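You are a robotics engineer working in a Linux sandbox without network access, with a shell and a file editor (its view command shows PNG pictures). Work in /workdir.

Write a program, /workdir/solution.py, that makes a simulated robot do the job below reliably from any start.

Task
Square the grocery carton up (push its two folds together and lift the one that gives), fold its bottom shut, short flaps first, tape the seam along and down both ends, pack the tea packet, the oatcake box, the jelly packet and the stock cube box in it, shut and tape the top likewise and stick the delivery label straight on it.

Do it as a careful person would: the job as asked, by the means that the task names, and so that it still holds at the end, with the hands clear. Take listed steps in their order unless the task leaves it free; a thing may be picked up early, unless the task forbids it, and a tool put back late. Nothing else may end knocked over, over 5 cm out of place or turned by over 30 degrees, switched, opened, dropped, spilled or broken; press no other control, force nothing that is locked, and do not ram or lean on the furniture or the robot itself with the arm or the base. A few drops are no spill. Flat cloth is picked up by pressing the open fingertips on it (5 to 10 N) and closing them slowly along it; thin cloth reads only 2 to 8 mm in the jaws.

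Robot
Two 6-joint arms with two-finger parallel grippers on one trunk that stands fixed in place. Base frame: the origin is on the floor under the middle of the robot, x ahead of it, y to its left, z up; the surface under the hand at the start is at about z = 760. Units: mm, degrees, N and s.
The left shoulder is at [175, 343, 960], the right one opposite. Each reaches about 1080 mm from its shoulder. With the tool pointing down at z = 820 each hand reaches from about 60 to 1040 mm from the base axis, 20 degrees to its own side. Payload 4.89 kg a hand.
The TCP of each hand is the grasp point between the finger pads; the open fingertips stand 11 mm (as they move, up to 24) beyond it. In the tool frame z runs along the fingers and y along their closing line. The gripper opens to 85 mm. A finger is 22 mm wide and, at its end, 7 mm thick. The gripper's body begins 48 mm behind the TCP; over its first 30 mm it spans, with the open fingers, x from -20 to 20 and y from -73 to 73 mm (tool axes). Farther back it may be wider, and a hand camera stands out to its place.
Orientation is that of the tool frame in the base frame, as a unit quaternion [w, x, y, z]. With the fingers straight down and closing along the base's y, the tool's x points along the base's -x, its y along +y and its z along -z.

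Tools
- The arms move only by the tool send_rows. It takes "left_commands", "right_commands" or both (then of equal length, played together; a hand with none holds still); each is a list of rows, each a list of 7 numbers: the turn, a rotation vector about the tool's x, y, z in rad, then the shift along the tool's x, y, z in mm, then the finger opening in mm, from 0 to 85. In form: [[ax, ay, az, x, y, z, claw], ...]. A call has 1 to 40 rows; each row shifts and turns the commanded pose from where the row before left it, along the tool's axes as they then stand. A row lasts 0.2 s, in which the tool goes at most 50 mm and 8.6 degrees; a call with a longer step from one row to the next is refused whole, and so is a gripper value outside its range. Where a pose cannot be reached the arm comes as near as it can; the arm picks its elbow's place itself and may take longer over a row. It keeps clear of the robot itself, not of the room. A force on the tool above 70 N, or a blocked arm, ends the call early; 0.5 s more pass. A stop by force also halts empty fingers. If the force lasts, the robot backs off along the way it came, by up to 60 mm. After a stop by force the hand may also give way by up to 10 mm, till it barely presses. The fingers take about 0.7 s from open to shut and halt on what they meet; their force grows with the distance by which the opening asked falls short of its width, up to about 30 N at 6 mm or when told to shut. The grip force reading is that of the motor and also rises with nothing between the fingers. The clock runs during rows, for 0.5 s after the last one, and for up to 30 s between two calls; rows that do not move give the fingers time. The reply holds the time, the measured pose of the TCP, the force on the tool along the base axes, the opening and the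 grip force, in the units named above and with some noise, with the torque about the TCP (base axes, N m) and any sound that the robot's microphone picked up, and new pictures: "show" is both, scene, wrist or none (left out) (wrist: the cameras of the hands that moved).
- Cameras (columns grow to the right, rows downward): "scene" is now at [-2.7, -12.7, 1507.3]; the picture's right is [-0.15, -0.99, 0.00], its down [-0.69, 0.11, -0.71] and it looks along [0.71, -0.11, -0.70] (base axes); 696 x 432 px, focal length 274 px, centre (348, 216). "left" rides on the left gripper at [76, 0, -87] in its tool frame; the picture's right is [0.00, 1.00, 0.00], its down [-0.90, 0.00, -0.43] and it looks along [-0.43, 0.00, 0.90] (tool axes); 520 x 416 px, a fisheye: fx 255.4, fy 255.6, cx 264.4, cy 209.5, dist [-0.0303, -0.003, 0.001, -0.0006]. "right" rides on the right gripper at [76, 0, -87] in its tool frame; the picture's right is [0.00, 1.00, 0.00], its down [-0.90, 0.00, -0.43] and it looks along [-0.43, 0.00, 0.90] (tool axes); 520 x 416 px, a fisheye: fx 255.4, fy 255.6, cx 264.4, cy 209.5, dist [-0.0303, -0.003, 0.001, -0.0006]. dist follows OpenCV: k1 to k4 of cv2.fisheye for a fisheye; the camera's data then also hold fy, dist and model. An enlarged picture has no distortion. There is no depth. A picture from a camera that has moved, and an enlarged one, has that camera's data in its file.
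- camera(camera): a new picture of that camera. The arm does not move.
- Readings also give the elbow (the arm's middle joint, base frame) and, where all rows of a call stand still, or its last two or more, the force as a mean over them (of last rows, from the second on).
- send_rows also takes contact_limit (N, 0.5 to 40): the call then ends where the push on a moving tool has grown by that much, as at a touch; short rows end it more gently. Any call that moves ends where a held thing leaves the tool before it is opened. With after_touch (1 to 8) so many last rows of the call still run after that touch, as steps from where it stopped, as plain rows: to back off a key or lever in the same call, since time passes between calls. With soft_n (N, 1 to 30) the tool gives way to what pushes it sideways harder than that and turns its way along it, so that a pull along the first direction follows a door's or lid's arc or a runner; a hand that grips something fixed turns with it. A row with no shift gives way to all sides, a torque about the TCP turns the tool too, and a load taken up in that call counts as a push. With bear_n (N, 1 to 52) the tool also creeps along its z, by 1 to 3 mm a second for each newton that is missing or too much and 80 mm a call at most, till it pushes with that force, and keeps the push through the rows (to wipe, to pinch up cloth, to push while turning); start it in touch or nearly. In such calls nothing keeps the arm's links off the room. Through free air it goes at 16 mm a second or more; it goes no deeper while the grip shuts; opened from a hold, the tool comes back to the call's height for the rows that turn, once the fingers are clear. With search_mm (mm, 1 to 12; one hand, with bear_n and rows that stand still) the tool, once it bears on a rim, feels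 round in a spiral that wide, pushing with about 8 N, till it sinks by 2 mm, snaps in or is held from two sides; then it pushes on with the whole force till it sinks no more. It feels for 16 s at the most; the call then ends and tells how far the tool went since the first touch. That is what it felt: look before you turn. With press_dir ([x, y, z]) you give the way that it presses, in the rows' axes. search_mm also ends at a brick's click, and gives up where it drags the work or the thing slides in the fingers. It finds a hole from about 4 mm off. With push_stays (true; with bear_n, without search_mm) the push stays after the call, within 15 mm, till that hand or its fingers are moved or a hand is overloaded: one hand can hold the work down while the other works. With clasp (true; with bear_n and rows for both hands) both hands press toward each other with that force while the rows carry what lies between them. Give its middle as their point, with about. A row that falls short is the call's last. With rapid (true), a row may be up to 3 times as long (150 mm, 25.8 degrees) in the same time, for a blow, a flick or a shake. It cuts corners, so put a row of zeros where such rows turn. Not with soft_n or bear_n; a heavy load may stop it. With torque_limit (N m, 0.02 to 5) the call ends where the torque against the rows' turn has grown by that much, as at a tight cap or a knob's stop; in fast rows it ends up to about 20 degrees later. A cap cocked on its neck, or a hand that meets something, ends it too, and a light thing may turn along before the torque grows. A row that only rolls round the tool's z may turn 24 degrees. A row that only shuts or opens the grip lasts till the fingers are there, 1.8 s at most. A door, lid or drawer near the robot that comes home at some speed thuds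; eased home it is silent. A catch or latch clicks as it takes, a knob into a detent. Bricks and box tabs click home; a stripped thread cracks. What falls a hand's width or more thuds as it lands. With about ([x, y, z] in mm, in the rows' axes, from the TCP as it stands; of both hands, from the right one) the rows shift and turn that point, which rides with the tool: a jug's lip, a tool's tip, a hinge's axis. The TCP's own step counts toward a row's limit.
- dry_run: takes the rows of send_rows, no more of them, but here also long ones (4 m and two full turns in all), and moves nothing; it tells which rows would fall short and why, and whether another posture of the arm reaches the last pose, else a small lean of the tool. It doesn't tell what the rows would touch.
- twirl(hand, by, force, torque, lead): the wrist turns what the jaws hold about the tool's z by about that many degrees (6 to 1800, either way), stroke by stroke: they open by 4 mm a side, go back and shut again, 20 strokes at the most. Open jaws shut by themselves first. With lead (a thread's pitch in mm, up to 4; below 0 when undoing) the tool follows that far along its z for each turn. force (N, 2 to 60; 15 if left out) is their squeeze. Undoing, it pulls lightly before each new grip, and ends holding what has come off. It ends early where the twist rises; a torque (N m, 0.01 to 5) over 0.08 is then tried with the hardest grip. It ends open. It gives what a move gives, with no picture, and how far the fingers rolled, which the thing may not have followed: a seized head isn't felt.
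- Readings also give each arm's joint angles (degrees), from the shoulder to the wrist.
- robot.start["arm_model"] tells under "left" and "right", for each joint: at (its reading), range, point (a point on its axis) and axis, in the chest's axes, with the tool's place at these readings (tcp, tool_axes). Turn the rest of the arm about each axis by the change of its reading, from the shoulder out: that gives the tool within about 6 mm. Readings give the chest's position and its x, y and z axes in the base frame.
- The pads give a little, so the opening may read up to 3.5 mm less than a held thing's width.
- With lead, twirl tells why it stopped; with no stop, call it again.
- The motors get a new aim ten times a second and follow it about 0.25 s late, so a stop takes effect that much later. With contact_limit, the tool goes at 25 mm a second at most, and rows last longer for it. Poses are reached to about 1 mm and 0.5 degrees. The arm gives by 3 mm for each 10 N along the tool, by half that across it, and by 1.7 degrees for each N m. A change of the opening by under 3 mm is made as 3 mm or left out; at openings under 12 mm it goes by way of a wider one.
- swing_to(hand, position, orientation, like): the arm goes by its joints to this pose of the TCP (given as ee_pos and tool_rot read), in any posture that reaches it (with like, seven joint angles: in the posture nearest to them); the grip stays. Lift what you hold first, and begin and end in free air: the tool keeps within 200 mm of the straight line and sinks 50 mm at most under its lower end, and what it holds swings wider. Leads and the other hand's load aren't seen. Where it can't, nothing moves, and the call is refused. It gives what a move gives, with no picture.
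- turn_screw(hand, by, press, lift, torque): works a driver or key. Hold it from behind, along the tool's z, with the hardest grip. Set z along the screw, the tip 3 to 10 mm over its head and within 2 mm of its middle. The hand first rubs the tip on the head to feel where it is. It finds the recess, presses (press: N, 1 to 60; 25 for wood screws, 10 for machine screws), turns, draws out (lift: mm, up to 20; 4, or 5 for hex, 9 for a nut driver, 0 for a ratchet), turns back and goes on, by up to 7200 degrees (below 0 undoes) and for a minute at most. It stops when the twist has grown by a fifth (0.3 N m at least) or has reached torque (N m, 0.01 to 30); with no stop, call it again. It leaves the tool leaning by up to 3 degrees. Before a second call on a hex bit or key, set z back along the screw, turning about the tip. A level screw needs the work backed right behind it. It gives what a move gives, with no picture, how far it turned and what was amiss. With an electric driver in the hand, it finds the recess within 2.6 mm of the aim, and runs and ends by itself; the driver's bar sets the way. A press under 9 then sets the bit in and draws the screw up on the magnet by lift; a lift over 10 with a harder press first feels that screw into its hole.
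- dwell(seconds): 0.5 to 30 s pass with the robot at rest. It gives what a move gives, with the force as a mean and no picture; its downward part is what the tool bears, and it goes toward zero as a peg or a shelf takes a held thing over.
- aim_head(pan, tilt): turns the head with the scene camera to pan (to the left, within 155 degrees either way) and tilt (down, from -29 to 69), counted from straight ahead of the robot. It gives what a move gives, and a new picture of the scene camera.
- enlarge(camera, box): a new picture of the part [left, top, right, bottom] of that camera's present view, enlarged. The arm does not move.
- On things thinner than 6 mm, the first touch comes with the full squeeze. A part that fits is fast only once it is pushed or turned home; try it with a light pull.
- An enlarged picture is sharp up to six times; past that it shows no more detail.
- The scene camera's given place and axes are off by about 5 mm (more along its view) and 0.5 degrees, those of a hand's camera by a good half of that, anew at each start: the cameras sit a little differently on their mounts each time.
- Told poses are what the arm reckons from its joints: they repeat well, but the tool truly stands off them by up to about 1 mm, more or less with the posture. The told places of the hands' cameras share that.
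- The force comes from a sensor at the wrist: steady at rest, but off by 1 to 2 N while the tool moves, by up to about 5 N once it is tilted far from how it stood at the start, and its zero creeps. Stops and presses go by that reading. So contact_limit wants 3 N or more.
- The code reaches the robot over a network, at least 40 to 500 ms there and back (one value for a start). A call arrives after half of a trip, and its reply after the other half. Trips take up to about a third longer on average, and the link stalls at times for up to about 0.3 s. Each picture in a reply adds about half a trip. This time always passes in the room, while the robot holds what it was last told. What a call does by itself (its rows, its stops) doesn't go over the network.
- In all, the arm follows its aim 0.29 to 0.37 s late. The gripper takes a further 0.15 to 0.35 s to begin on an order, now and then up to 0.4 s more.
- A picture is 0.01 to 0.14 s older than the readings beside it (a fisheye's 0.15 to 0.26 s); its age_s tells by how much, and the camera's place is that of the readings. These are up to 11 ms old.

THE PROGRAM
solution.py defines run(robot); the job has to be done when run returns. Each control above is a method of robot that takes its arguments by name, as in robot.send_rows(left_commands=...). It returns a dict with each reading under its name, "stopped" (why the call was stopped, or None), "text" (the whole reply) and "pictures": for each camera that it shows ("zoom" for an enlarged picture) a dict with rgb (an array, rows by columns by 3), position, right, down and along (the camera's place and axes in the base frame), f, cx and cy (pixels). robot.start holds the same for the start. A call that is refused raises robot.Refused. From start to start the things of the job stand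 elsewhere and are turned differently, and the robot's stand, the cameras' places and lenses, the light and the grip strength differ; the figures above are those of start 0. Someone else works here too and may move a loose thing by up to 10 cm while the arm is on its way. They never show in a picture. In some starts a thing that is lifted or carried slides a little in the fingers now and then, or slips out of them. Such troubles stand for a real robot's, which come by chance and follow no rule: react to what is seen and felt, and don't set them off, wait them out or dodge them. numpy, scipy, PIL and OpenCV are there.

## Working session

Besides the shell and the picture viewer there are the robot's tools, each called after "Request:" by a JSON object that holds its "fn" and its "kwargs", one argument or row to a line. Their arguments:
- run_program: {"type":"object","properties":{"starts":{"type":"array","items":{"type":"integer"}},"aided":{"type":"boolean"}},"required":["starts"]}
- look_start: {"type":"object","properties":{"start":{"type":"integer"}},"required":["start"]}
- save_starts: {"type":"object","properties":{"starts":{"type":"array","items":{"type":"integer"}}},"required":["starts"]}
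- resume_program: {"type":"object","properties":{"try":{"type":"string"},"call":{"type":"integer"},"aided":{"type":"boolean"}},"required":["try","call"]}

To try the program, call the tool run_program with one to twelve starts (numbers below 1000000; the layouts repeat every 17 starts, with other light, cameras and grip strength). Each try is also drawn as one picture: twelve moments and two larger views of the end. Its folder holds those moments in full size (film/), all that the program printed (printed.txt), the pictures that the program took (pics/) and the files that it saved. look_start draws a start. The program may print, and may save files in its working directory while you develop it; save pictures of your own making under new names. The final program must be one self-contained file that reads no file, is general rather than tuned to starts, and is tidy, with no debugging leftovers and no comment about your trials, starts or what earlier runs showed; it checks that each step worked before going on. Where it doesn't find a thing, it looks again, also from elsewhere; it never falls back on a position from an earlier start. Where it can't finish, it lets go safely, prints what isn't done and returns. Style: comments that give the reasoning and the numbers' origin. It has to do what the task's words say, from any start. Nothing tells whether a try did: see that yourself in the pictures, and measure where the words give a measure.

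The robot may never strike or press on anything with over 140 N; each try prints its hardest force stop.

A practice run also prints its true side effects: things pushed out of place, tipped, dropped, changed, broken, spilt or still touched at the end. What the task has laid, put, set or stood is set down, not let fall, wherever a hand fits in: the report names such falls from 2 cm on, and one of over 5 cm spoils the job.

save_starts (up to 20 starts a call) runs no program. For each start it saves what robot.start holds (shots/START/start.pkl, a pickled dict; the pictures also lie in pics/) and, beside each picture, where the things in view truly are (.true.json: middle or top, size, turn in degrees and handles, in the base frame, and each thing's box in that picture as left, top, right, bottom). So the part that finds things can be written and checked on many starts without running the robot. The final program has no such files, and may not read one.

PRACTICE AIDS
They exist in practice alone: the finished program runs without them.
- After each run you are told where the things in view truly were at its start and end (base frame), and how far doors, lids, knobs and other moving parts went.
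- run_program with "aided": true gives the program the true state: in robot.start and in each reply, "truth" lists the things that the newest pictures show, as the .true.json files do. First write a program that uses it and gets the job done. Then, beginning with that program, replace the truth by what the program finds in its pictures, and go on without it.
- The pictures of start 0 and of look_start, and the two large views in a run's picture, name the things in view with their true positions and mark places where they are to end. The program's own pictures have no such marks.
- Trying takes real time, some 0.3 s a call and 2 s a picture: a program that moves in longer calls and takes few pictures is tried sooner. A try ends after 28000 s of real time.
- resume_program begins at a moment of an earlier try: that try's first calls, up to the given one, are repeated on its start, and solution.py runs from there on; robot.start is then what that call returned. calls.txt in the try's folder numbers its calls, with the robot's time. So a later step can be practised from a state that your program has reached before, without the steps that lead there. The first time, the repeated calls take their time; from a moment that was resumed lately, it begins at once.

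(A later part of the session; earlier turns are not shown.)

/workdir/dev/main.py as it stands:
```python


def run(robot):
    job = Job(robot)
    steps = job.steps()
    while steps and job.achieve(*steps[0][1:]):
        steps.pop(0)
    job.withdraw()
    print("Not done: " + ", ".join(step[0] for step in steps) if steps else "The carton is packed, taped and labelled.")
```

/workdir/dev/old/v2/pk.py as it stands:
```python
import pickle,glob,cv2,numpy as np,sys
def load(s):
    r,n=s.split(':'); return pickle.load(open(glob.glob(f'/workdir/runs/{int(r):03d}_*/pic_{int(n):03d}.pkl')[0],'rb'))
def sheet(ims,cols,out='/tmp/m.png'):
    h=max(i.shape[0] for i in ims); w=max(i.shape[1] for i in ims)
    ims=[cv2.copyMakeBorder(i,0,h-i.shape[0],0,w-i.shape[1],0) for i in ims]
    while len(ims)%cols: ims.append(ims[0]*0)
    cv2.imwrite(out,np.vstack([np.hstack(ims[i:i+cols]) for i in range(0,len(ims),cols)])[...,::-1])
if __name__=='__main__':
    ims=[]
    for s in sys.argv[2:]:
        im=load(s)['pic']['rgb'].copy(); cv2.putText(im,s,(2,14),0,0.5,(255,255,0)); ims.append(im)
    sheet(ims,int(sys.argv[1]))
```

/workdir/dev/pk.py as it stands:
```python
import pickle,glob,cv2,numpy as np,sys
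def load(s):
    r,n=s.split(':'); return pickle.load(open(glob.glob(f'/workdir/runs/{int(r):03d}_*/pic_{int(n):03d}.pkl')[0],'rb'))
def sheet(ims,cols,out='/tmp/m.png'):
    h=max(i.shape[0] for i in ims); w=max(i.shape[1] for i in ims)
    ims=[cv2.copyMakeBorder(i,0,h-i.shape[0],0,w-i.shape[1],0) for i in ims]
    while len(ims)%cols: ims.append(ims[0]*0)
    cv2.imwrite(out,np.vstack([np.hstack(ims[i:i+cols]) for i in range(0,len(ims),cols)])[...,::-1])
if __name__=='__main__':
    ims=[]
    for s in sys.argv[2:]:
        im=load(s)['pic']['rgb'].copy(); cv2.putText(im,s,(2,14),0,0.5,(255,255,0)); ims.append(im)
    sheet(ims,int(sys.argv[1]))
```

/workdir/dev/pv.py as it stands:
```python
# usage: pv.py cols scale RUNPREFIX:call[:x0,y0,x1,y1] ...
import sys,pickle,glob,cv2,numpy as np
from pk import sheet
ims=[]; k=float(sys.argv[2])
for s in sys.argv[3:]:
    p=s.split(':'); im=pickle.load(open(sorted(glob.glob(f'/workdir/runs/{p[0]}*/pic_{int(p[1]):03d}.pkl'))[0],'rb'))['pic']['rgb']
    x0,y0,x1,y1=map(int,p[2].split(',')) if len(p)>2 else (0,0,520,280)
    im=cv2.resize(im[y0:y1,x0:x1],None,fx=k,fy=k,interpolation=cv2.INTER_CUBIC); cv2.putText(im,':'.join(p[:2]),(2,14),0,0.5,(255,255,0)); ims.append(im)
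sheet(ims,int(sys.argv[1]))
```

```bash
cd /workdir; grep -E "DROP|LIE|FALLEN|PRINT|Trace|Error" runs/081_start17/log.txt | cut -c1-200; sed -n '/DROP/,$p' runs/081_start17/log.txt | cut -c1-170 | head -60
```

```text
   LIE (640.6, 249.8, 0.4 deg) true ([641.0, 249.0, 784.0], -89.0, 0)
   DROP tea packet end
   FALLEN ((655.4, 270.9, -83.5 deg), (52, 40, 110), 4.0) true ([655.0, 270.0, 819.0], 97.0, 90)
PRINT Trouble: the tea packet is nowhere to be seen
PRINT Trouble: the tea packet is nowhere to be seen
PRINT Trouble: the tea packet is nowhere to be seen
PRINT Trouble: the tea packet is nowhere to be seen
PRINT tea packet GAVE UP [638.0, 243.0, 784.0]
   DROP tea packet end
281 t892 pack:1609<trial:1849 |l 649,322,914 F2.1,-3.2,-1.6 w66
282 t895 grip:290<withdraw:938 |l 649,322,914 F1.9,-3.2,-1.6 w78 |r 560,-400,1101 F0.4,0.4,0.2 w85
283 t897 withdraw:943<trial:1850 |l 648,377,919 F2.1,-3.0,-1.2 w78
284 t903 rest:758<withdraw:944 |l 560,400,1100 F0.9,-0.4,0.3 w85
285 t909 see_carton:810<is_packed:1529 |l 605,-34,1072 e-0.2,0.5,-1.7 F0.5,-0.1,0.5 w85
286 t910 see_carton:810<is_packed:1529 |l 605,-34,1072 e-0.2,0.6,-1.7 F0.7,0.0,0.3 w85
287 t0 see_carton:810<is_packed:1529 camera bbf=90 btf=1 bw=91 ftf=0 in [671.0, -33.0, 768.0] y-90.0 lbf=90 ltf=0 lw=89 rtf=-0 rw=89
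    MOVED tea packet 641.0,249.0,784.0,-89.0,0.0 -> 655.0,270.0,819.0,97.0,90.0
    fit top open (672.3, -35.0, 0.0 deg) [0.0] q 0.58 1.00 0.5s
   SEEN carton top open err -0.0,0.8 -0.2
    fit in_carton (584.6, 47.7, 91.6 deg) [1.0] q 0.17 0.00 0.0s
    fit in_carton (586.7, 64.3, 79.6 deg) [1.0] q 0.22 0.00 0.0s
    fit in_carton (628.0, 18.1, 0.0 deg) [0.0] q 0.43 0.00 0.0s
288 t917 see_fallen_good:1566<see_fallen_good:1839 |l 697,131,997 F0.4,-0.1,0.4 w85
289 t918 see_fallen_good:1566<see_fallen_good:1839 |l 697,131,997 F0.4,0.0,0.6 w85
290 t0 see_fallen_good:1566<see_fallen_good:1839 camera bbf=90 btf=1 bw=91 fbf=90 ftf=0 in [671.0, -33.0, 768.0] y-90.0 lbf=90 ltf=0 lw=89
    fit find (719.5, 248.0, -2.8 deg) [1.0] q 0.74 0.00 0.0s
    fit find (716.4, 246.9, -3.3 deg) [1.0] q 0.74 0.00 0.0s
    fit find (661.7, 265.2, 6.4 deg) [0.0] q 0.24 1.00 0.0s
291 t923 see_fallen_good:1566<see_fallen_good:1839 |l 591,130,996 F0.7,0.3,0.4 w85
292 t924 see_fallen_good:1566<see_fallen_good:1839 |l 591,130,996 F0.7,0.3,0.4 w85
293 t0 see_fallen_good:1566<see_fallen_good:1839 camera bbf=90 btf=1 bw=91 fbf=90 ftf=0 in [671.0, -33.0, 768.0] y-90.0 lbf=90 ltf=0 lw=89
    fit find (693.5, 292.7, 90.2 deg) [-1.0] q 0.38 0.16 0.1s
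    fit find (686.5, 286.7, 79.3 deg) [1.0] q 0.27 0.25 0.1s
    fit find (655.1, 269.8, -84.4 deg) [0.0] q 0.81 1.00 0.0s
294 t930 see_fallen_good:1566<see_fallen_good:1839 |l 655,204,995 F0.7,-0.1,0.4 w85
295 t931 see_fallen_good:1566<see_fallen_good:1839 |l 655,204,995 F0.5,-0.1,0.7 w85
296 t0 see_fallen_good:1566<see_fallen_good:1839 camera bbf=90 btf=1 bw=91 fbf=90 ftf=0 in [671.0, -33.0, 768.0] y-90.0 lbf=90 ltf=0 lw=89
    fit find (719.2, 249.5, -2.4 deg) [1.0] q 0.77 0.00 0.1s
    fit find (714.4, 249.7, -3.7 deg) [1.0] q 0.72 0.00 0.1s
    fit find (655.4, 270.9, -83.5 deg) [0.0] q 0.87 1.00 0.0s
   SEEN tea packet (52, 40, 110) err 0.8,-0.5 89.5
   FALLEN ((655.4, 270.9, -83.5 deg), (52, 40, 110), 4.0) true ([655.0, 270.0, 819.0], 97.0, 90)
297 t938 pick:1542<fetch_good:1580 |l 643,268,918 F0.6,-0.3,0.6 w58
298 t942 touch:295<pick:1543 |l 643,269,869 F0.6,-0.3,0.4 w58
299 t944 grip:290<pick:1546 |l 643,269,869 F0.6,-0.1,0.6 w40
300 t946 pick:1553<fetch_good:1580 |l 643,269,914 F0.7,-0.2,-1.3 w40
301 t949 fetch_good:1589<pack:1598 |l 627,265,869 F1.2,-1.6,-1.4 w40
302 t952 touch:295<fetch_good:1590 |l 627,265,846 e0.8,-0.2,7.1 F1.3,-1.6,-0.9 w40 stopped in row 14 (left hand): TOUCH
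303 t954 grip:290<fetch_good:1592 |l 627,265,846 F1.1,-1.6,-0.3 w52
304 t959 fetch_good:1593<pack:1598 |l 626,303,958 F1.0,-1.6,-0.7 w52
305 t965 see:804<see:1842 |l 639,181,995 F0.7,-0.2,0.3 w85
306 t966 see:804<see:1842 |l 639,181,995 F0.6,-0.1,0.2 w85
307 t0 see:804<see:1842 camera bbf=90 btf=1 bw=91 fbf=90 ftf=0 in [671.0, -33.0, 768.0] y-90.0 lbf=90 ltf=0 lw=89
    MOVED tea packet 655.0,270.0,819.0,97.0,90.0 -> 638.0,243.0,784.0,88.0,180.0
    fit tea packet (637.7, 243.7, -0.6 deg) [1.0] q 0.25 0.00 0.0s
308 t971 see:804<see:1842 |l 533,181,996 F1.0,0.0,0.3 w85
309 t972 see:804<see:1842 |l 533,181,996 F0.8,-0.1,0.4 w85
310 t0 see:804<see:1842 camera bbf=90 btf=1 bw=91 ftf=0 in [671.0, -33.0, 768.0] y-90.0 lbf=90 ltf=0 lw=89 rtf=-0
    fit tea packet (635.9, 242.2, 0.0 deg) [-1.0] q 0.35 0.00 0.1s
311 t978 see:804<see:1842 |l 744,181,995 F0.5,-0.2,0.6 w85
312 t980 see:804<see:1842 |l 744,181,995 F0.5,0.2,0.4 w85
313 t0 see:804<see:1842 camera bbf=90 btf=1 bw=91 fbf=90 ftf=0 in [671.0, -33.0, 768.0] y-90.0 lbf=90 ltf=0 lw=89
    fit tea packet (637.2, 243.7, -0.6 deg) [1.0] q 0.23 0.08 0.1s
314 t986 see:804<see:1842 |l 638,340,995 F0.3,-0.3,0.6 w85
315 t987 see:804<see:1842 |l 638,340,995 F0.5,-0.4,0.7 w85
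316 t0 see:804<see:1842 camera btf=1 bw=91 ftf=0 in [671.0, -33.0, 768.0] y-90.0 lbf=90 ltf=0 lw=89
    fit tea packet (658.4, 291.8, -93.3 deg) [-1.0] q 0.19 0.47 0.1s
317 t993 see:804<see:1842 |l 638,21,996 F0.9,-0.1,0.5 w85
```

```bash
cd /workdir/dev; python3 pv.py 2 1.5 081:296 081:307
```

```text
(no output)
```

View /tmp/m.png

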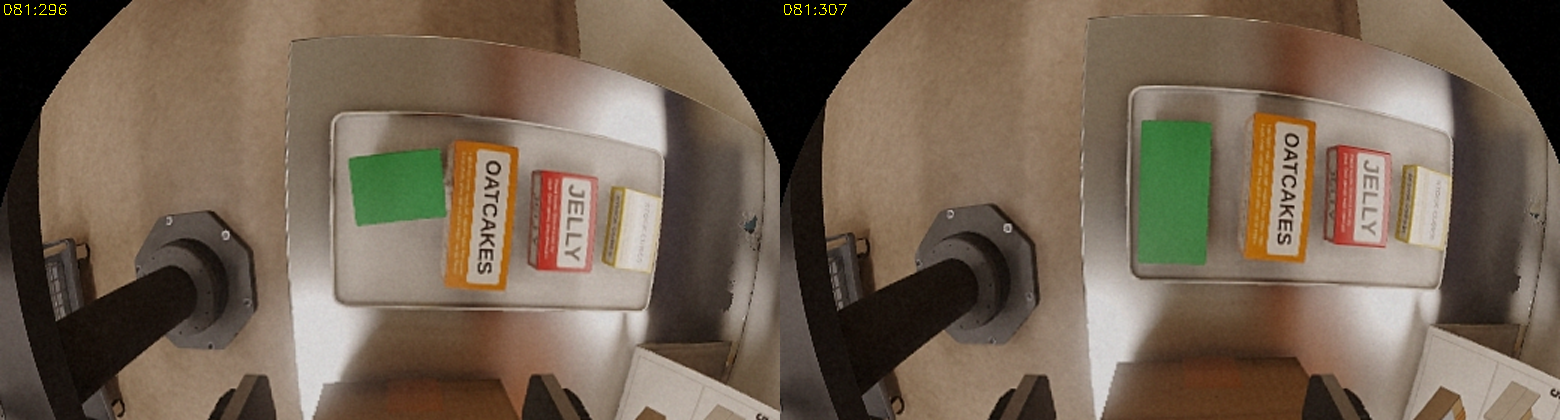

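```bash
cd /workdir; ls dev; wc -l dev/core.py dev/sizes.py dev/sight.py dev/eyes.py dev/job.py dev/main.py; ls runs | tail -8
```

```text
all.sh
clear.py
cmp.py
core.py
dbg.py
ev.py
eyes.py
eyes0.py
fake.py
fk.py
geo.py
job.py
lay.py
log.sh
main.py
mk.sh
mont.py
old
orth.py
ortho.py
pk.py
pv.py
r0.py
rec.sh
res.sh
sight.py
sizes.py
sum.sh
t1.py
t10.py
t11.py
t12.py
t13.py
t14.py
t15.py
t16.py
t17.py
t18.py
t19.py
t2.py
t20.py
t21.py
t22.py
t3.py
t4.py
t5.py
t6.py
t7.py
t8.py
t9.py
x1.py
x2.py
x3.py
x4.py
x5.py
x6.py
x7.py
x8.py
x9.py
zm.py
  332 dev/core.py
   23 dev/sizes.py
  348 dev/sight.py
  146 dev/eyes.py
  836 dev/job.py
    9 dev/main.py
 1694 total
075_start68015
075_start765008
075_start765013
077_start68000
078_start17
079_start68000
080_start68000
081_start17
```

```bash
cd /workdir/dev; cat sight.py
```

```text
# ---------------------------------------------------------------- finding things in a picture

# Hue (middle and half width, degrees), then the ranges of saturation and brightness. They are wide, since light, glare
# and colour cast vary, and the carton's inside tints all things brown: colour only tells things apart, edges place them.
COLOURS = {"board": (32, 16, (0.17, 0.9), (0.1, 1)),
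           "red": (6, 14, (0.18, 1), (0.25, 1)),
           "tape": (37, 12, (0.2, 1), (0.25, 1)),
           "blue": (215, 25, (0.16, 1), (0.2, 1)),
           "white": (0, 180, (0, 0.33), (0.5, 1)),
           "tea packet": (120, 35, (0.18, 1), (0.2, 1)),
           "oatcake box": (32, 10, (0.35, 1), (0.45, 1)),
           "jelly packet": (6, 13, (0.33, 1), (0.3, 1)),
           "stock cube box": (50, 13, (0.2, 0.9), (0.48, 1))}
DIRECTIONS = 12  # edges are told apart by their direction, in steps of 15 degrees


class Sighting(namedtuple("Sighting", "spot shapes edges colours")):
    """Where a thing seems to lie, the shapes of its parts, and how well its edges and its colours show there (0 to 1)."""

    @property
    def clear(self):
        """Even the weaker edges show as steps of 3 in Lab, just over a camera's grain, and each colour at most of its marks."""
        return self.edges > 1 / 3 and self.colours > 0.5


def line(a, b, count=12):
    """Marks along an edge: rows of place, direction and kind (-1 for an edge, else the number of a colour)."""
    a, b = vec(*a), vec(*b)
    return np.array([[*(a + (b - a) * (i + 0.5) / count), *unit(b - a), -1] for i in range(count)])


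def outline(u0, u1, v0, v1, h, count=12):
    corners = [(u0, v0, h), (u1, v0, h), (u1, v1, h), (u0, v1, h)]
    return np.vstack([line(corners[i - 1], corners[i], count) for i in range(4)])


def circle(u, v, h, radius, count=24):
    return np.array([[u + radius * cos(a), v + radius * sin(a), h, -sin(a), cos(a), 0, -1] for a in np.arange(count) * 360 / count])


def painted(colour, marks):
    """The same marks, asking for a colour there and not for an edge."""
    return np.column_stack([marks[:, :6], np.full(len(marks), list(COLOURS).index(colour))])


def likeness(hsv, colour):
    """1 within a colour's ranges, fading to 0 over 8 degrees of hue or 0.08 of saturation or brightness."""
    hue, spread, *ranges = COLOURS[colour]
    like = np.clip((spread + 4 - np.abs((hsv[..., 0] - hue + 180) % 360 - 180)) / 8, 0, 1) if spread < 180 else 1.0
    for channel, (low, high) in zip((1, 2), ranges):
        like = like * np.clip(1 + np.minimum(hsv[..., channel] - low, high - hsv[..., channel]) / 0.08, 0, 1)
    return like


class Photo:
    """A hand camera's picture with its fisheye model."""

    FINGERS = 240  # the open fingers hide the rows below this one
    CIRCLE = 255  # the radius at which the lens's image ends (px)

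    def __init__(self, picture, offset):
        self.rgb, self.lens = picture["rgb"], picture["dist"]
        self.eye = np.array(picture["position"], float) + offset
        self.axes = np.column_stack([picture["right"], picture["down"], picture["along"]])
        self.centre, self.focal = vec(picture["cx"], picture["cy"]), vec(picture["f"], picture["fy"])

    def pixels(self, points):
        ray = (points - self.eye) @ self.axes
        aside = np.hypot(ray[..., 0], ray[..., 1]) + 1e-9
        angle = np.arctan2(aside, ray[..., 2])
        bent = angle * np.polyval([*self.lens[::-1], 1], angle ** 2)
        return self.centre + self.focal * ray[..., :2] * (bent / aside)[..., None]

    def sample(self, points):
        """The colours at an array of points, and which of them are in clear view."""
        at = self.pixels(points).astype(np.float32)
        seen = (at[..., 1] > 2) & (at[..., 1] < self.FINGERS) & (np.linalg.norm(at - self.centre, axis=-1) < self.CIRCLE)
        return cv2.remap(self.rgb.astype(np.float32) / 255, at, None, cv2.INTER_LINEAR, borderMode=cv2.BORDER_REPLICATE), seen


class Plan:
    """A photo redrawn as if the camera looked straight down, where moving a thing on the table only shifts its marks.

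    It holds one map for each direction of an edge and one for each colour, all from 0 to 1.
    """

    FOCAL, HALF = 330.0, 400  # px: a little finer than the photo, and 50 degrees to each side
    UNSEEN = 0.3  # what is out of view neither draws a fit nor repels it

    def __init__(self, photo):
        self.photo, self.eye = photo, photo.eye
        x, y = np.meshgrid(*[np.arange(-self.HALF, self.HALF + 1) / self.FOCAL] * 2)
        rgb, seen = photo.sample(self.eye + np.dstack([x, y, -np.ones_like(x)]))
        self.seen = cv2.erode(seen.astype(np.uint8), np.ones((7, 7)), borderValue=0) > 0
        # Shade changes lightness but hardly the tint, so the tint counts double.
        lab = cv2.cvtColor(rgb, cv2.COLOR_RGB2Lab) * np.float32([1, 2, 2])
        x, y = np.meshgrid(*[np.arange(-9.0, 10)] * 2)
        maps = []
        for angle in np.arange(DIRECTIONS) * 180 / DIRECTIONS:
            along, across = x * cos(angle) + y * sin(angle), y * cos(angle) - x * sin(angle)
            # The slope across the edge, smoothed over 4 px along it and over a camera's blur across it.
            kernel = across * np.exp(-(along / 4) ** 2 / 2 - (across / 1.3) ** 2 / 2)
            step = np.linalg.norm(cv2.filter2D(lab, -1, kernel * 2 / np.abs(kernel).sum()), axis=2)
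            # A faint edge (a step of 6) counts half as much as the strongest, so that no single one decides.
            maps.append(step / (step + 6))
        hsv = cv2.cvtColor(cv2.GaussianBlur(rgb, (0, 0), 1.5), cv2.COLOR_RGB2HSV)
        maps += [likeness(hsv, colour) for colour in COLOURS]
        self.sharp = np.where(self.seen, np.array(maps, np.float32), np.float32(self.UNSEEN))
        self.broad = np.array([cv2.dilate(m, np.ones((5, 5))) for m in self.sharp[:DIRECTIONS]] + list(self.sharp[DIRECTIONS:]))

    def lookup(self, marks, spot, shifts):
        """Map, row and column of each mark, for each shift of the spot along the base's x and y."""
        ray = spot.at(0, 0, 0) + marks[:, :3] @ spot.axes.T - self.eye
        way = marks[:, 3:6] @ spot.axes.T
        scale = self.FOCAL / np.maximum(-ray[:, 2], 20)
        flat = way[:, :2] + ray[:, :2] * (way[:, 2] * scale / self.FOCAL)[:, None]
        direction = np.rint(np.arctan2(flat[:, 1], flat[:, 0]) / math.pi * DIRECTIONS).astype(int) % DIRECTIONS
        column, row = (np.clip(np.rint((ray[:, i] + shifts[:, None]) * scale).astype(int) + self.HALF, 0, 2 * self.HALF) for i in (0, 1))
        return np.where(marks[:, 6] < 0, direction, DIRECTIONS + marks[:, 6].astype(int)), row[:, None], column[None]

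    def search(self, maps, parts, guess, reach, step, swing, spin):
        """The best place on a grid for each heading, best first. Each part of a thing takes the shape that suits it best."""
        shifts, found = np.arange(-math.ceil(reach / step), math.ceil(reach / step) + 1) * step, []
        for by in np.arange(-math.ceil(swing / spin), math.ceil(swing / spin) + 1) * spin:
            spot = guess.moved(by=by)
            scores = [np.array([maps[self.lookup(marks, spot, shifts)].sum(-1) for marks in part.values()]) for part in parts]
            total = sum(score.max(0) for score in scores)
            row, column = np.unravel_index(total.argmax(), total.shape)
            shapes = [list(part)[score[:, row, column].argmax()] for part, score in zip(parts, scores)]
            found.append((total.max(), Spot(spot.x + shifts[column], spot.y + shifts[row], spot.heading), shapes))
        return sorted(found, key=lambda f: -f[0])

    def fit(self, parts, guess, reach, swing):
        """Seek a thing (a list of parts, each a dict of shapes) within `reach` mm and `swing` degrees of a guess."""
        marks = np.vstack([next(iter(part.values())) for part in parts])
        # The first grid is as coarse as the broad maps allow: five pixels, also at the thing's far corners.
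        step = 5 * (self.eye[2] - TABLE - marks[:, 2].max()) / self.FOCAL
        spin = math.degrees(1.5 * step / np.abs(marks[:, :2]).max())
        few = [dict(list(part.items())[::2 if len(part) > 3 else 1]) for part in parts]
        rough = self.search(self.broad, few, guess, reach, step, swing, spin)[:4]
        best = max((self.search(self.sharp, parts, f[1], 1.5 * step, step / 4, spin, spin / 3)[0] for f in rough), key=lambda f: f[0])
        _, spot, shapes = self.search(self.sharp, parts, best[1], step / 3, step / 12, spin / 3, spin / 12)[0]
        return Sighting(spot, shapes, *self.judge(np.vstack([part[shape] for part, shape in zip(parts, shapes)]), spot))

    def judge(self, marks, spot):
        """How well the edges and the worst of the colours show at a spot; nothing counts unless half of it is in view."""
        index = self.lookup(marks, spot, np.zeros(1))
        value, seen, kind = self.sharp[index].ravel(), self.seen[index[1:]].ravel(), marks[:, 6]
        if min(seen[kind == k].mean() for k in set(kind)) < 0.5:
            return 0.0, 0.0
        # In a wrong place among straight-edged things many edges still match, so only the weakest third counts.
        edges = np.sort(value[seen & (kind < 0)])
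        return edges[:len(edges) // 3].mean(), min(value[seen & (kind == k)].mean() for k in set(kind) - {-1})


def find_hub(photo, hub, axes):
    """The middle of the tape gun's hub and the gun's axes, from the dark ring between the red hub and the roll.

    Between two fingers the gun can slide, and turn about their closing line only: four unknowns.
    """
    bearing, radius = np.arange(0, 2 * math.pi, 0.08)[:, None], np.arange(10, 64, 0.2)
    for _ in range(3):
        points = hub + np.dstack([radius * np.cos(bearing), radius * np.sin(bearing)]) @ axes[:, :2].T
        rgb, seen = photo.sample(points)
        hsv = cv2.cvtColor(cv2.blur(rgb, (5, 1)), cv2.COLOR_RGB2HSV)
        # Along each bearing, the ring is where it is darker than 3 mm (15 samples) farther in and farther out.
        inside, outside = np.roll(hsv, 15, 1), np.roll(hsv, -15, 1)
        ring = (np.minimum(inside, outside) - hsv)[..., 2] * likeness(inside, "red") * likeness(outside, "tape") * seen
        rays = (points[np.arange(len(ring)), ring.argmax(1)] - photo.eye)[ring.max(1) > 0.04]
        if len(rays) < len(ring) / 3:
            return None

        def misfit(x):
            middle, normal = hub + x[:3] - photo.eye, turn(axes[:, 1], x[3]) @ axes[:, 2]
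            return np.linalg.norm(rays * (middle @ normal / (rays @ normal))[:, None] - middle, axis=1) - HUB_RADIUS

        x = least_squares(misfit, np.zeros(4), loss="soft_l1", f_scale=0.3).x
        hub, axes = hub + x[:3], turn(axes[:, 1], x[3]) @ axes
    return hub, axes


def bare_stretch(photo, carton, track):
    """At how many of these places (u, h) on the carton's middle line there is no tape.

    Tape is redder than the board beside it: its share of green is a tenth less, in light, shade and gloss alike.
    The samples lie 8 mm or more from the seam and from the tape's borders.
    """
    across = [v * s for v in (8, 12, 16, 36, 40, 44) for s in (-1, 1)]
    rgb, _ = photo.sample(np.array([[carton.at(u, v, h) for v in across] for u, h in track]))
    tape, board = (part.sum(1)[:, 1] / part.sum(1)[:, 0] for part in np.split(rgb, 2, axis=1))
    return int(np.sum(tape > 0.96 * board))


# ---------------------------------------------------------------- what the things look like from above

def lying_carton(skews):
    """The open-ended tube on its front wall, with its end walls at one of these angles; 2 degrees is flat."""
    def shape(skew):
        left, high, far = WIDTH * cos(skew) - LENGTH / 2, WIDTH * sin(skew) + 2 * BOARD, WALL / 2 + FLAP
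        foot, right = -LENGTH / 2 - BOARD * sin(skew), left + LENGTH
        marks = [line((right - 1, -far, high), (right - 1, far, high), 20), line((foot, -far, BOARD), (foot, far, BOARD), 20),
                 painted("board", outline(left + 12, right - 12, 12 - far, far - 12, high, 6))]
        for s in (-1, 1):
            marks += [line((left, s * far, high), (right, s * far, high), 16),
                      line((foot, s * (far - 2), 2 * BOARD), (left, s * (far - 2), high), 8),
                      line((left, s * WALL / 2, high), (left, s * far, high), 5)]
        return np.vstack(marks)

    return [{skew: shape(skew) for skew in skews}]


def open_carton(end):
    """The carton with the four flaps of this end standing up: both borders of each flap's edge.

    These edges are so near the camera that a few millimetres of error in its height matter, so their height is fitted too.
    """
    def shape(high):
        u, v = LENGTH / 2, WIDTH / 2
        marks = [painted("board", outline(-u, u, -v, v, high - 25, 6))]
        for s in (-1, 1):
            for k in (0, BOARD):
                marks += [line((-u, s * (v + k), high), (u, s * (v + k), high), 16),
                          line((s * (u + k), -v, high - BOARD), (s * (u + k), v, high - BOARD))]
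        return np.vstack(marks)

    return [{error: shape(RIM[end] + FLAP + error) for error in range(-9, 10, 3)}]


def ajar_carton(end):
    """The carton with its two long flaps sprung back part of the way; 0 degrees is upright, 90 shut."""
    across = vec(LENGTH / 2 - 2, 0, 0)

    def flap(s, angle):
        up, out = vec(0, -s * sin(angle), cos(angle)), vec(0, s * cos(angle), sin(angle)) * BOARD
        crease = vec(0, s * (FLANK - BOARD / 2), RIM[end]) + out / 2
        tip, face = crease + up * FLAP, crease + up * 60
        return np.vstack([line(tip - across, tip + across), line(tip - out - across, tip - out + across),
                          line(crease - across, crease + across, 16), *[line(crease + k * across, tip + k * across, 10) for k in (-1, 1)],
                          painted("board", line(face - across * 0.8, face + across * 0.8, 8))])

    return [{angle: flap(s, angle) for angle in np.arange(24, 76, 1.5)} for s in (-1, 1)]


def shut_carton(end):
    """The closed end, with the two borders of the tape or with the bare seam."""
    top = RIM[end] + BOARD / 2
    body = np.vstack([outline(1.5 - END, END - 1.5, -FLANK, FLANK, top, 16), painted("board", outline(-105, 105, -70, 70, top, 6))])
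    return [{0: body}, {v: np.vstack([line((-END, s * v, top), (END, s * v, top)) for s in (-1, 1)]) for v in (TAPE / 2, 1.5)}]


def carton_on_side():
    """The carton on its side, the open top towards the robot: a wall and its flap face up."""
    u, near, far, top = LENGTH / 2, -WALL / 2 - FLAP, WALL / 2 + BOARD / 2, 2 * FLANK
    return [{0: np.vstack([outline(-u - 1, u + 1, near, far, top, 16),
                           painted("board", outline(12 - u, u - 12, near + 12, far - 12, top, 6))])}]


def packet(name, floor, sizes=None):
    """One of the goods, flat or with these sizes as it stands. A long face is coloured, with a white name panel that takes
    the same share of each, towards one side or the other. An end is plain."""
    long, wide, high = sizes or GOODS[name]
    u, h = long / 2, floor + high

    def face(v):
        return np.vstack([outline(-u, u, -v, v, h, 10), outline(-0.92 * u, 0.92 * u, -0.33 * v, 0.74 * v, h, 6),
                          *[painted(name, line((-0.9 * u, k * v, h), (0.9 * u, k * v, h), 8)) for k in (-0.88, -0.42, 0.87)],
                          *[painted("white", line((-0.8 * u, k * v, h), (0.8 * u, k * v, h), 4)) for k in (-0.2, 0.62)]])

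    def end(v):
        return np.vstack([outline(-u, u, -v, v, h, 10), painted(name, outline(4 - u, u - 4, 4 - v, v - 4, h, 6))])

    return [{0: end(wide / 2)} if high > long else {side: face(side * wide / 2) for side in (-1, 1)}]


def tape_gun():
    """The gun on its side, about the middle of its handle: a red hub in the roll of tape, and the handle's two sides."""
    u, v, h = HANDLE[1] - HUB[1], HUB[0] - HANDLE[0], GUN_HEIGHT + HUB[2]
    top = GUN_HEIGHT + HANDLE[2]
    return [{0: np.vstack([circle(u, v, h, HUB_RADIUS), circle(u, v, h, ROLL_RADIUS), painted("red", circle(u, v, h, 28, 10)),
                           painted("tape", circle(u, v, h, 46, 10)),
                           *[line((k, -60, top - 3), (k, 60, top - 3), 14) for k in (-HANDLE_WIDTH / 2, HANDLE_WIDTH / 2)]])}]


def fallen_gun():
    """The gun however it has come to rest, about the free end of its handle: that bar, its end, and the roll beyond it.

    The handle may lean on something and so look larger, hence its width and the place of its end are left open.
    """
    u, v, h = HUB[1] - HANDLE[1], HUB[0] - HANDLE_END, GUN_HEIGHT + HANDLE[2]

    def bar(half):
        return np.vstack([*[line((k, 15, h), (k, 90, h), 16) for k in (-half, half)], painted("red", line((0, 15, h), (0, 90, h)))])

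    def end(k):
        return np.vstack([line((-8, k, h), (8, k, h), 6), painted("red", line((-6, k + 5, h), (6, k + 5, h), 4))])

    def roll(side):
        """The quarter that is farthest from the handle's line, which the gun's steel plate doesn't hide from either side."""
        rim, ring = (np.roll(circle(side * u, v, h + 10, r, 48), 6 if side > 0 else 30, 0)[:12] for r in (ROLL_RADIUS, 46))
        return np.vstack([rim, painted("tape", ring)])

    band = [line((k, v - 45, h + 20), (k, v + 25, h + 20), 12 if k == 0 else 6) for k in (-TAPE / 2, TAPE / 2, 0)]
    return [{width: bar(width / 2) for width in (22, 28, 34, 40)}, {k: end(k) for k in range(-30, 16, 3)},
            {"hub up": roll(-1), "on edge": np.vstack([*band[:2], painted("tape", band[2])]), "plate up": roll(1)}]


def standing_gun():
    """The gun on its roller and its roll, about the place under the raised end of its handle. The parts are a fallen gun's."""
    def at(u, along, across=HANDLE[1]):
        return (u, (along - HANDLE_END) * cos(STANDING) - (across - HANDLE[1]) * sin(STANDING),
                ROLLER - along * sin(STANDING) - across * cos(STANDING))

    def bar(u, count):
        return line(at(u, HANDLE_END + 15), at(u, HANDLE_END + 90), count)

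    def band(u, count):
        """The tape on top of the roll, from where the handle no longer hides it, and on its last 30 mm to the roller."""
        top = [at(u, HUB[0] + ROLL_RADIUS * sin(a), HUB[1] - ROLL_RADIUS * cos(a)) for a in (-30, 10)]
        return np.vstack([line(*top, count), line(at(u, -30, 10), at(u, 0, 0), count)])

    half, back = HANDLE[2], HANDLE[1] + HANDLE_WIDTH / 2
    return [{2 * half: np.vstack([bar(-half, 16), bar(half, 16), painted("red", bar(0, 12))])},
            {0: line(at(-10, HANDLE_END, back), at(10, HANDLE_END, back), 8)},
            {"standing": np.vstack([band(-TAPE / 2, 6), band(TAPE / 2, 6), painted("tape", band(0, 6))])}]


def label(h, slopes=((0, 0),), overhang=0):
    """The label, its blue heading (from 90 mm on) towards +v and its other end at the height h.

    Held by that end, it starts at a slope and sags by a further angle, as a beam does under its own weight.
    What overhangs the feeder is white on the white table, and has no edges to go by.
    """
    def shape(slope, sag):
        u, part = LABEL[0] / 2, np.arange(0.5, LABEL[1]) / LABEL[1]
        angles = np.radians(slope + sag * (1 - (1 - part) ** 3))
        spine = np.cumsum(np.column_stack([0 * part, np.cos(angles), -np.sin(angles)]), axis=0) + vec(0, -LABEL[1] / 2, h)

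        def at(across, along):
            return spine[along] + vec(across, 0, 0)

        return np.vstack([*[line(at(-u, k), at(u, k), 10) for k in (0, 90, 113) if k >= overhang],
                          *[line(at(s * u, k), at(s * u, k + 28), 4) for s in (-1, 1) for k in range(overhang, 85, 28)],
                          *[painted("blue", line(at(-u, k), at(u, k), 6)) for k in (94, 109)],
                          *[painted("white", line(at(k, 30), at(k, 85), 6)) for k in (3 - u, u - 3)]])

    return [{slope: shape(*slope) for slope in slopes}]
```

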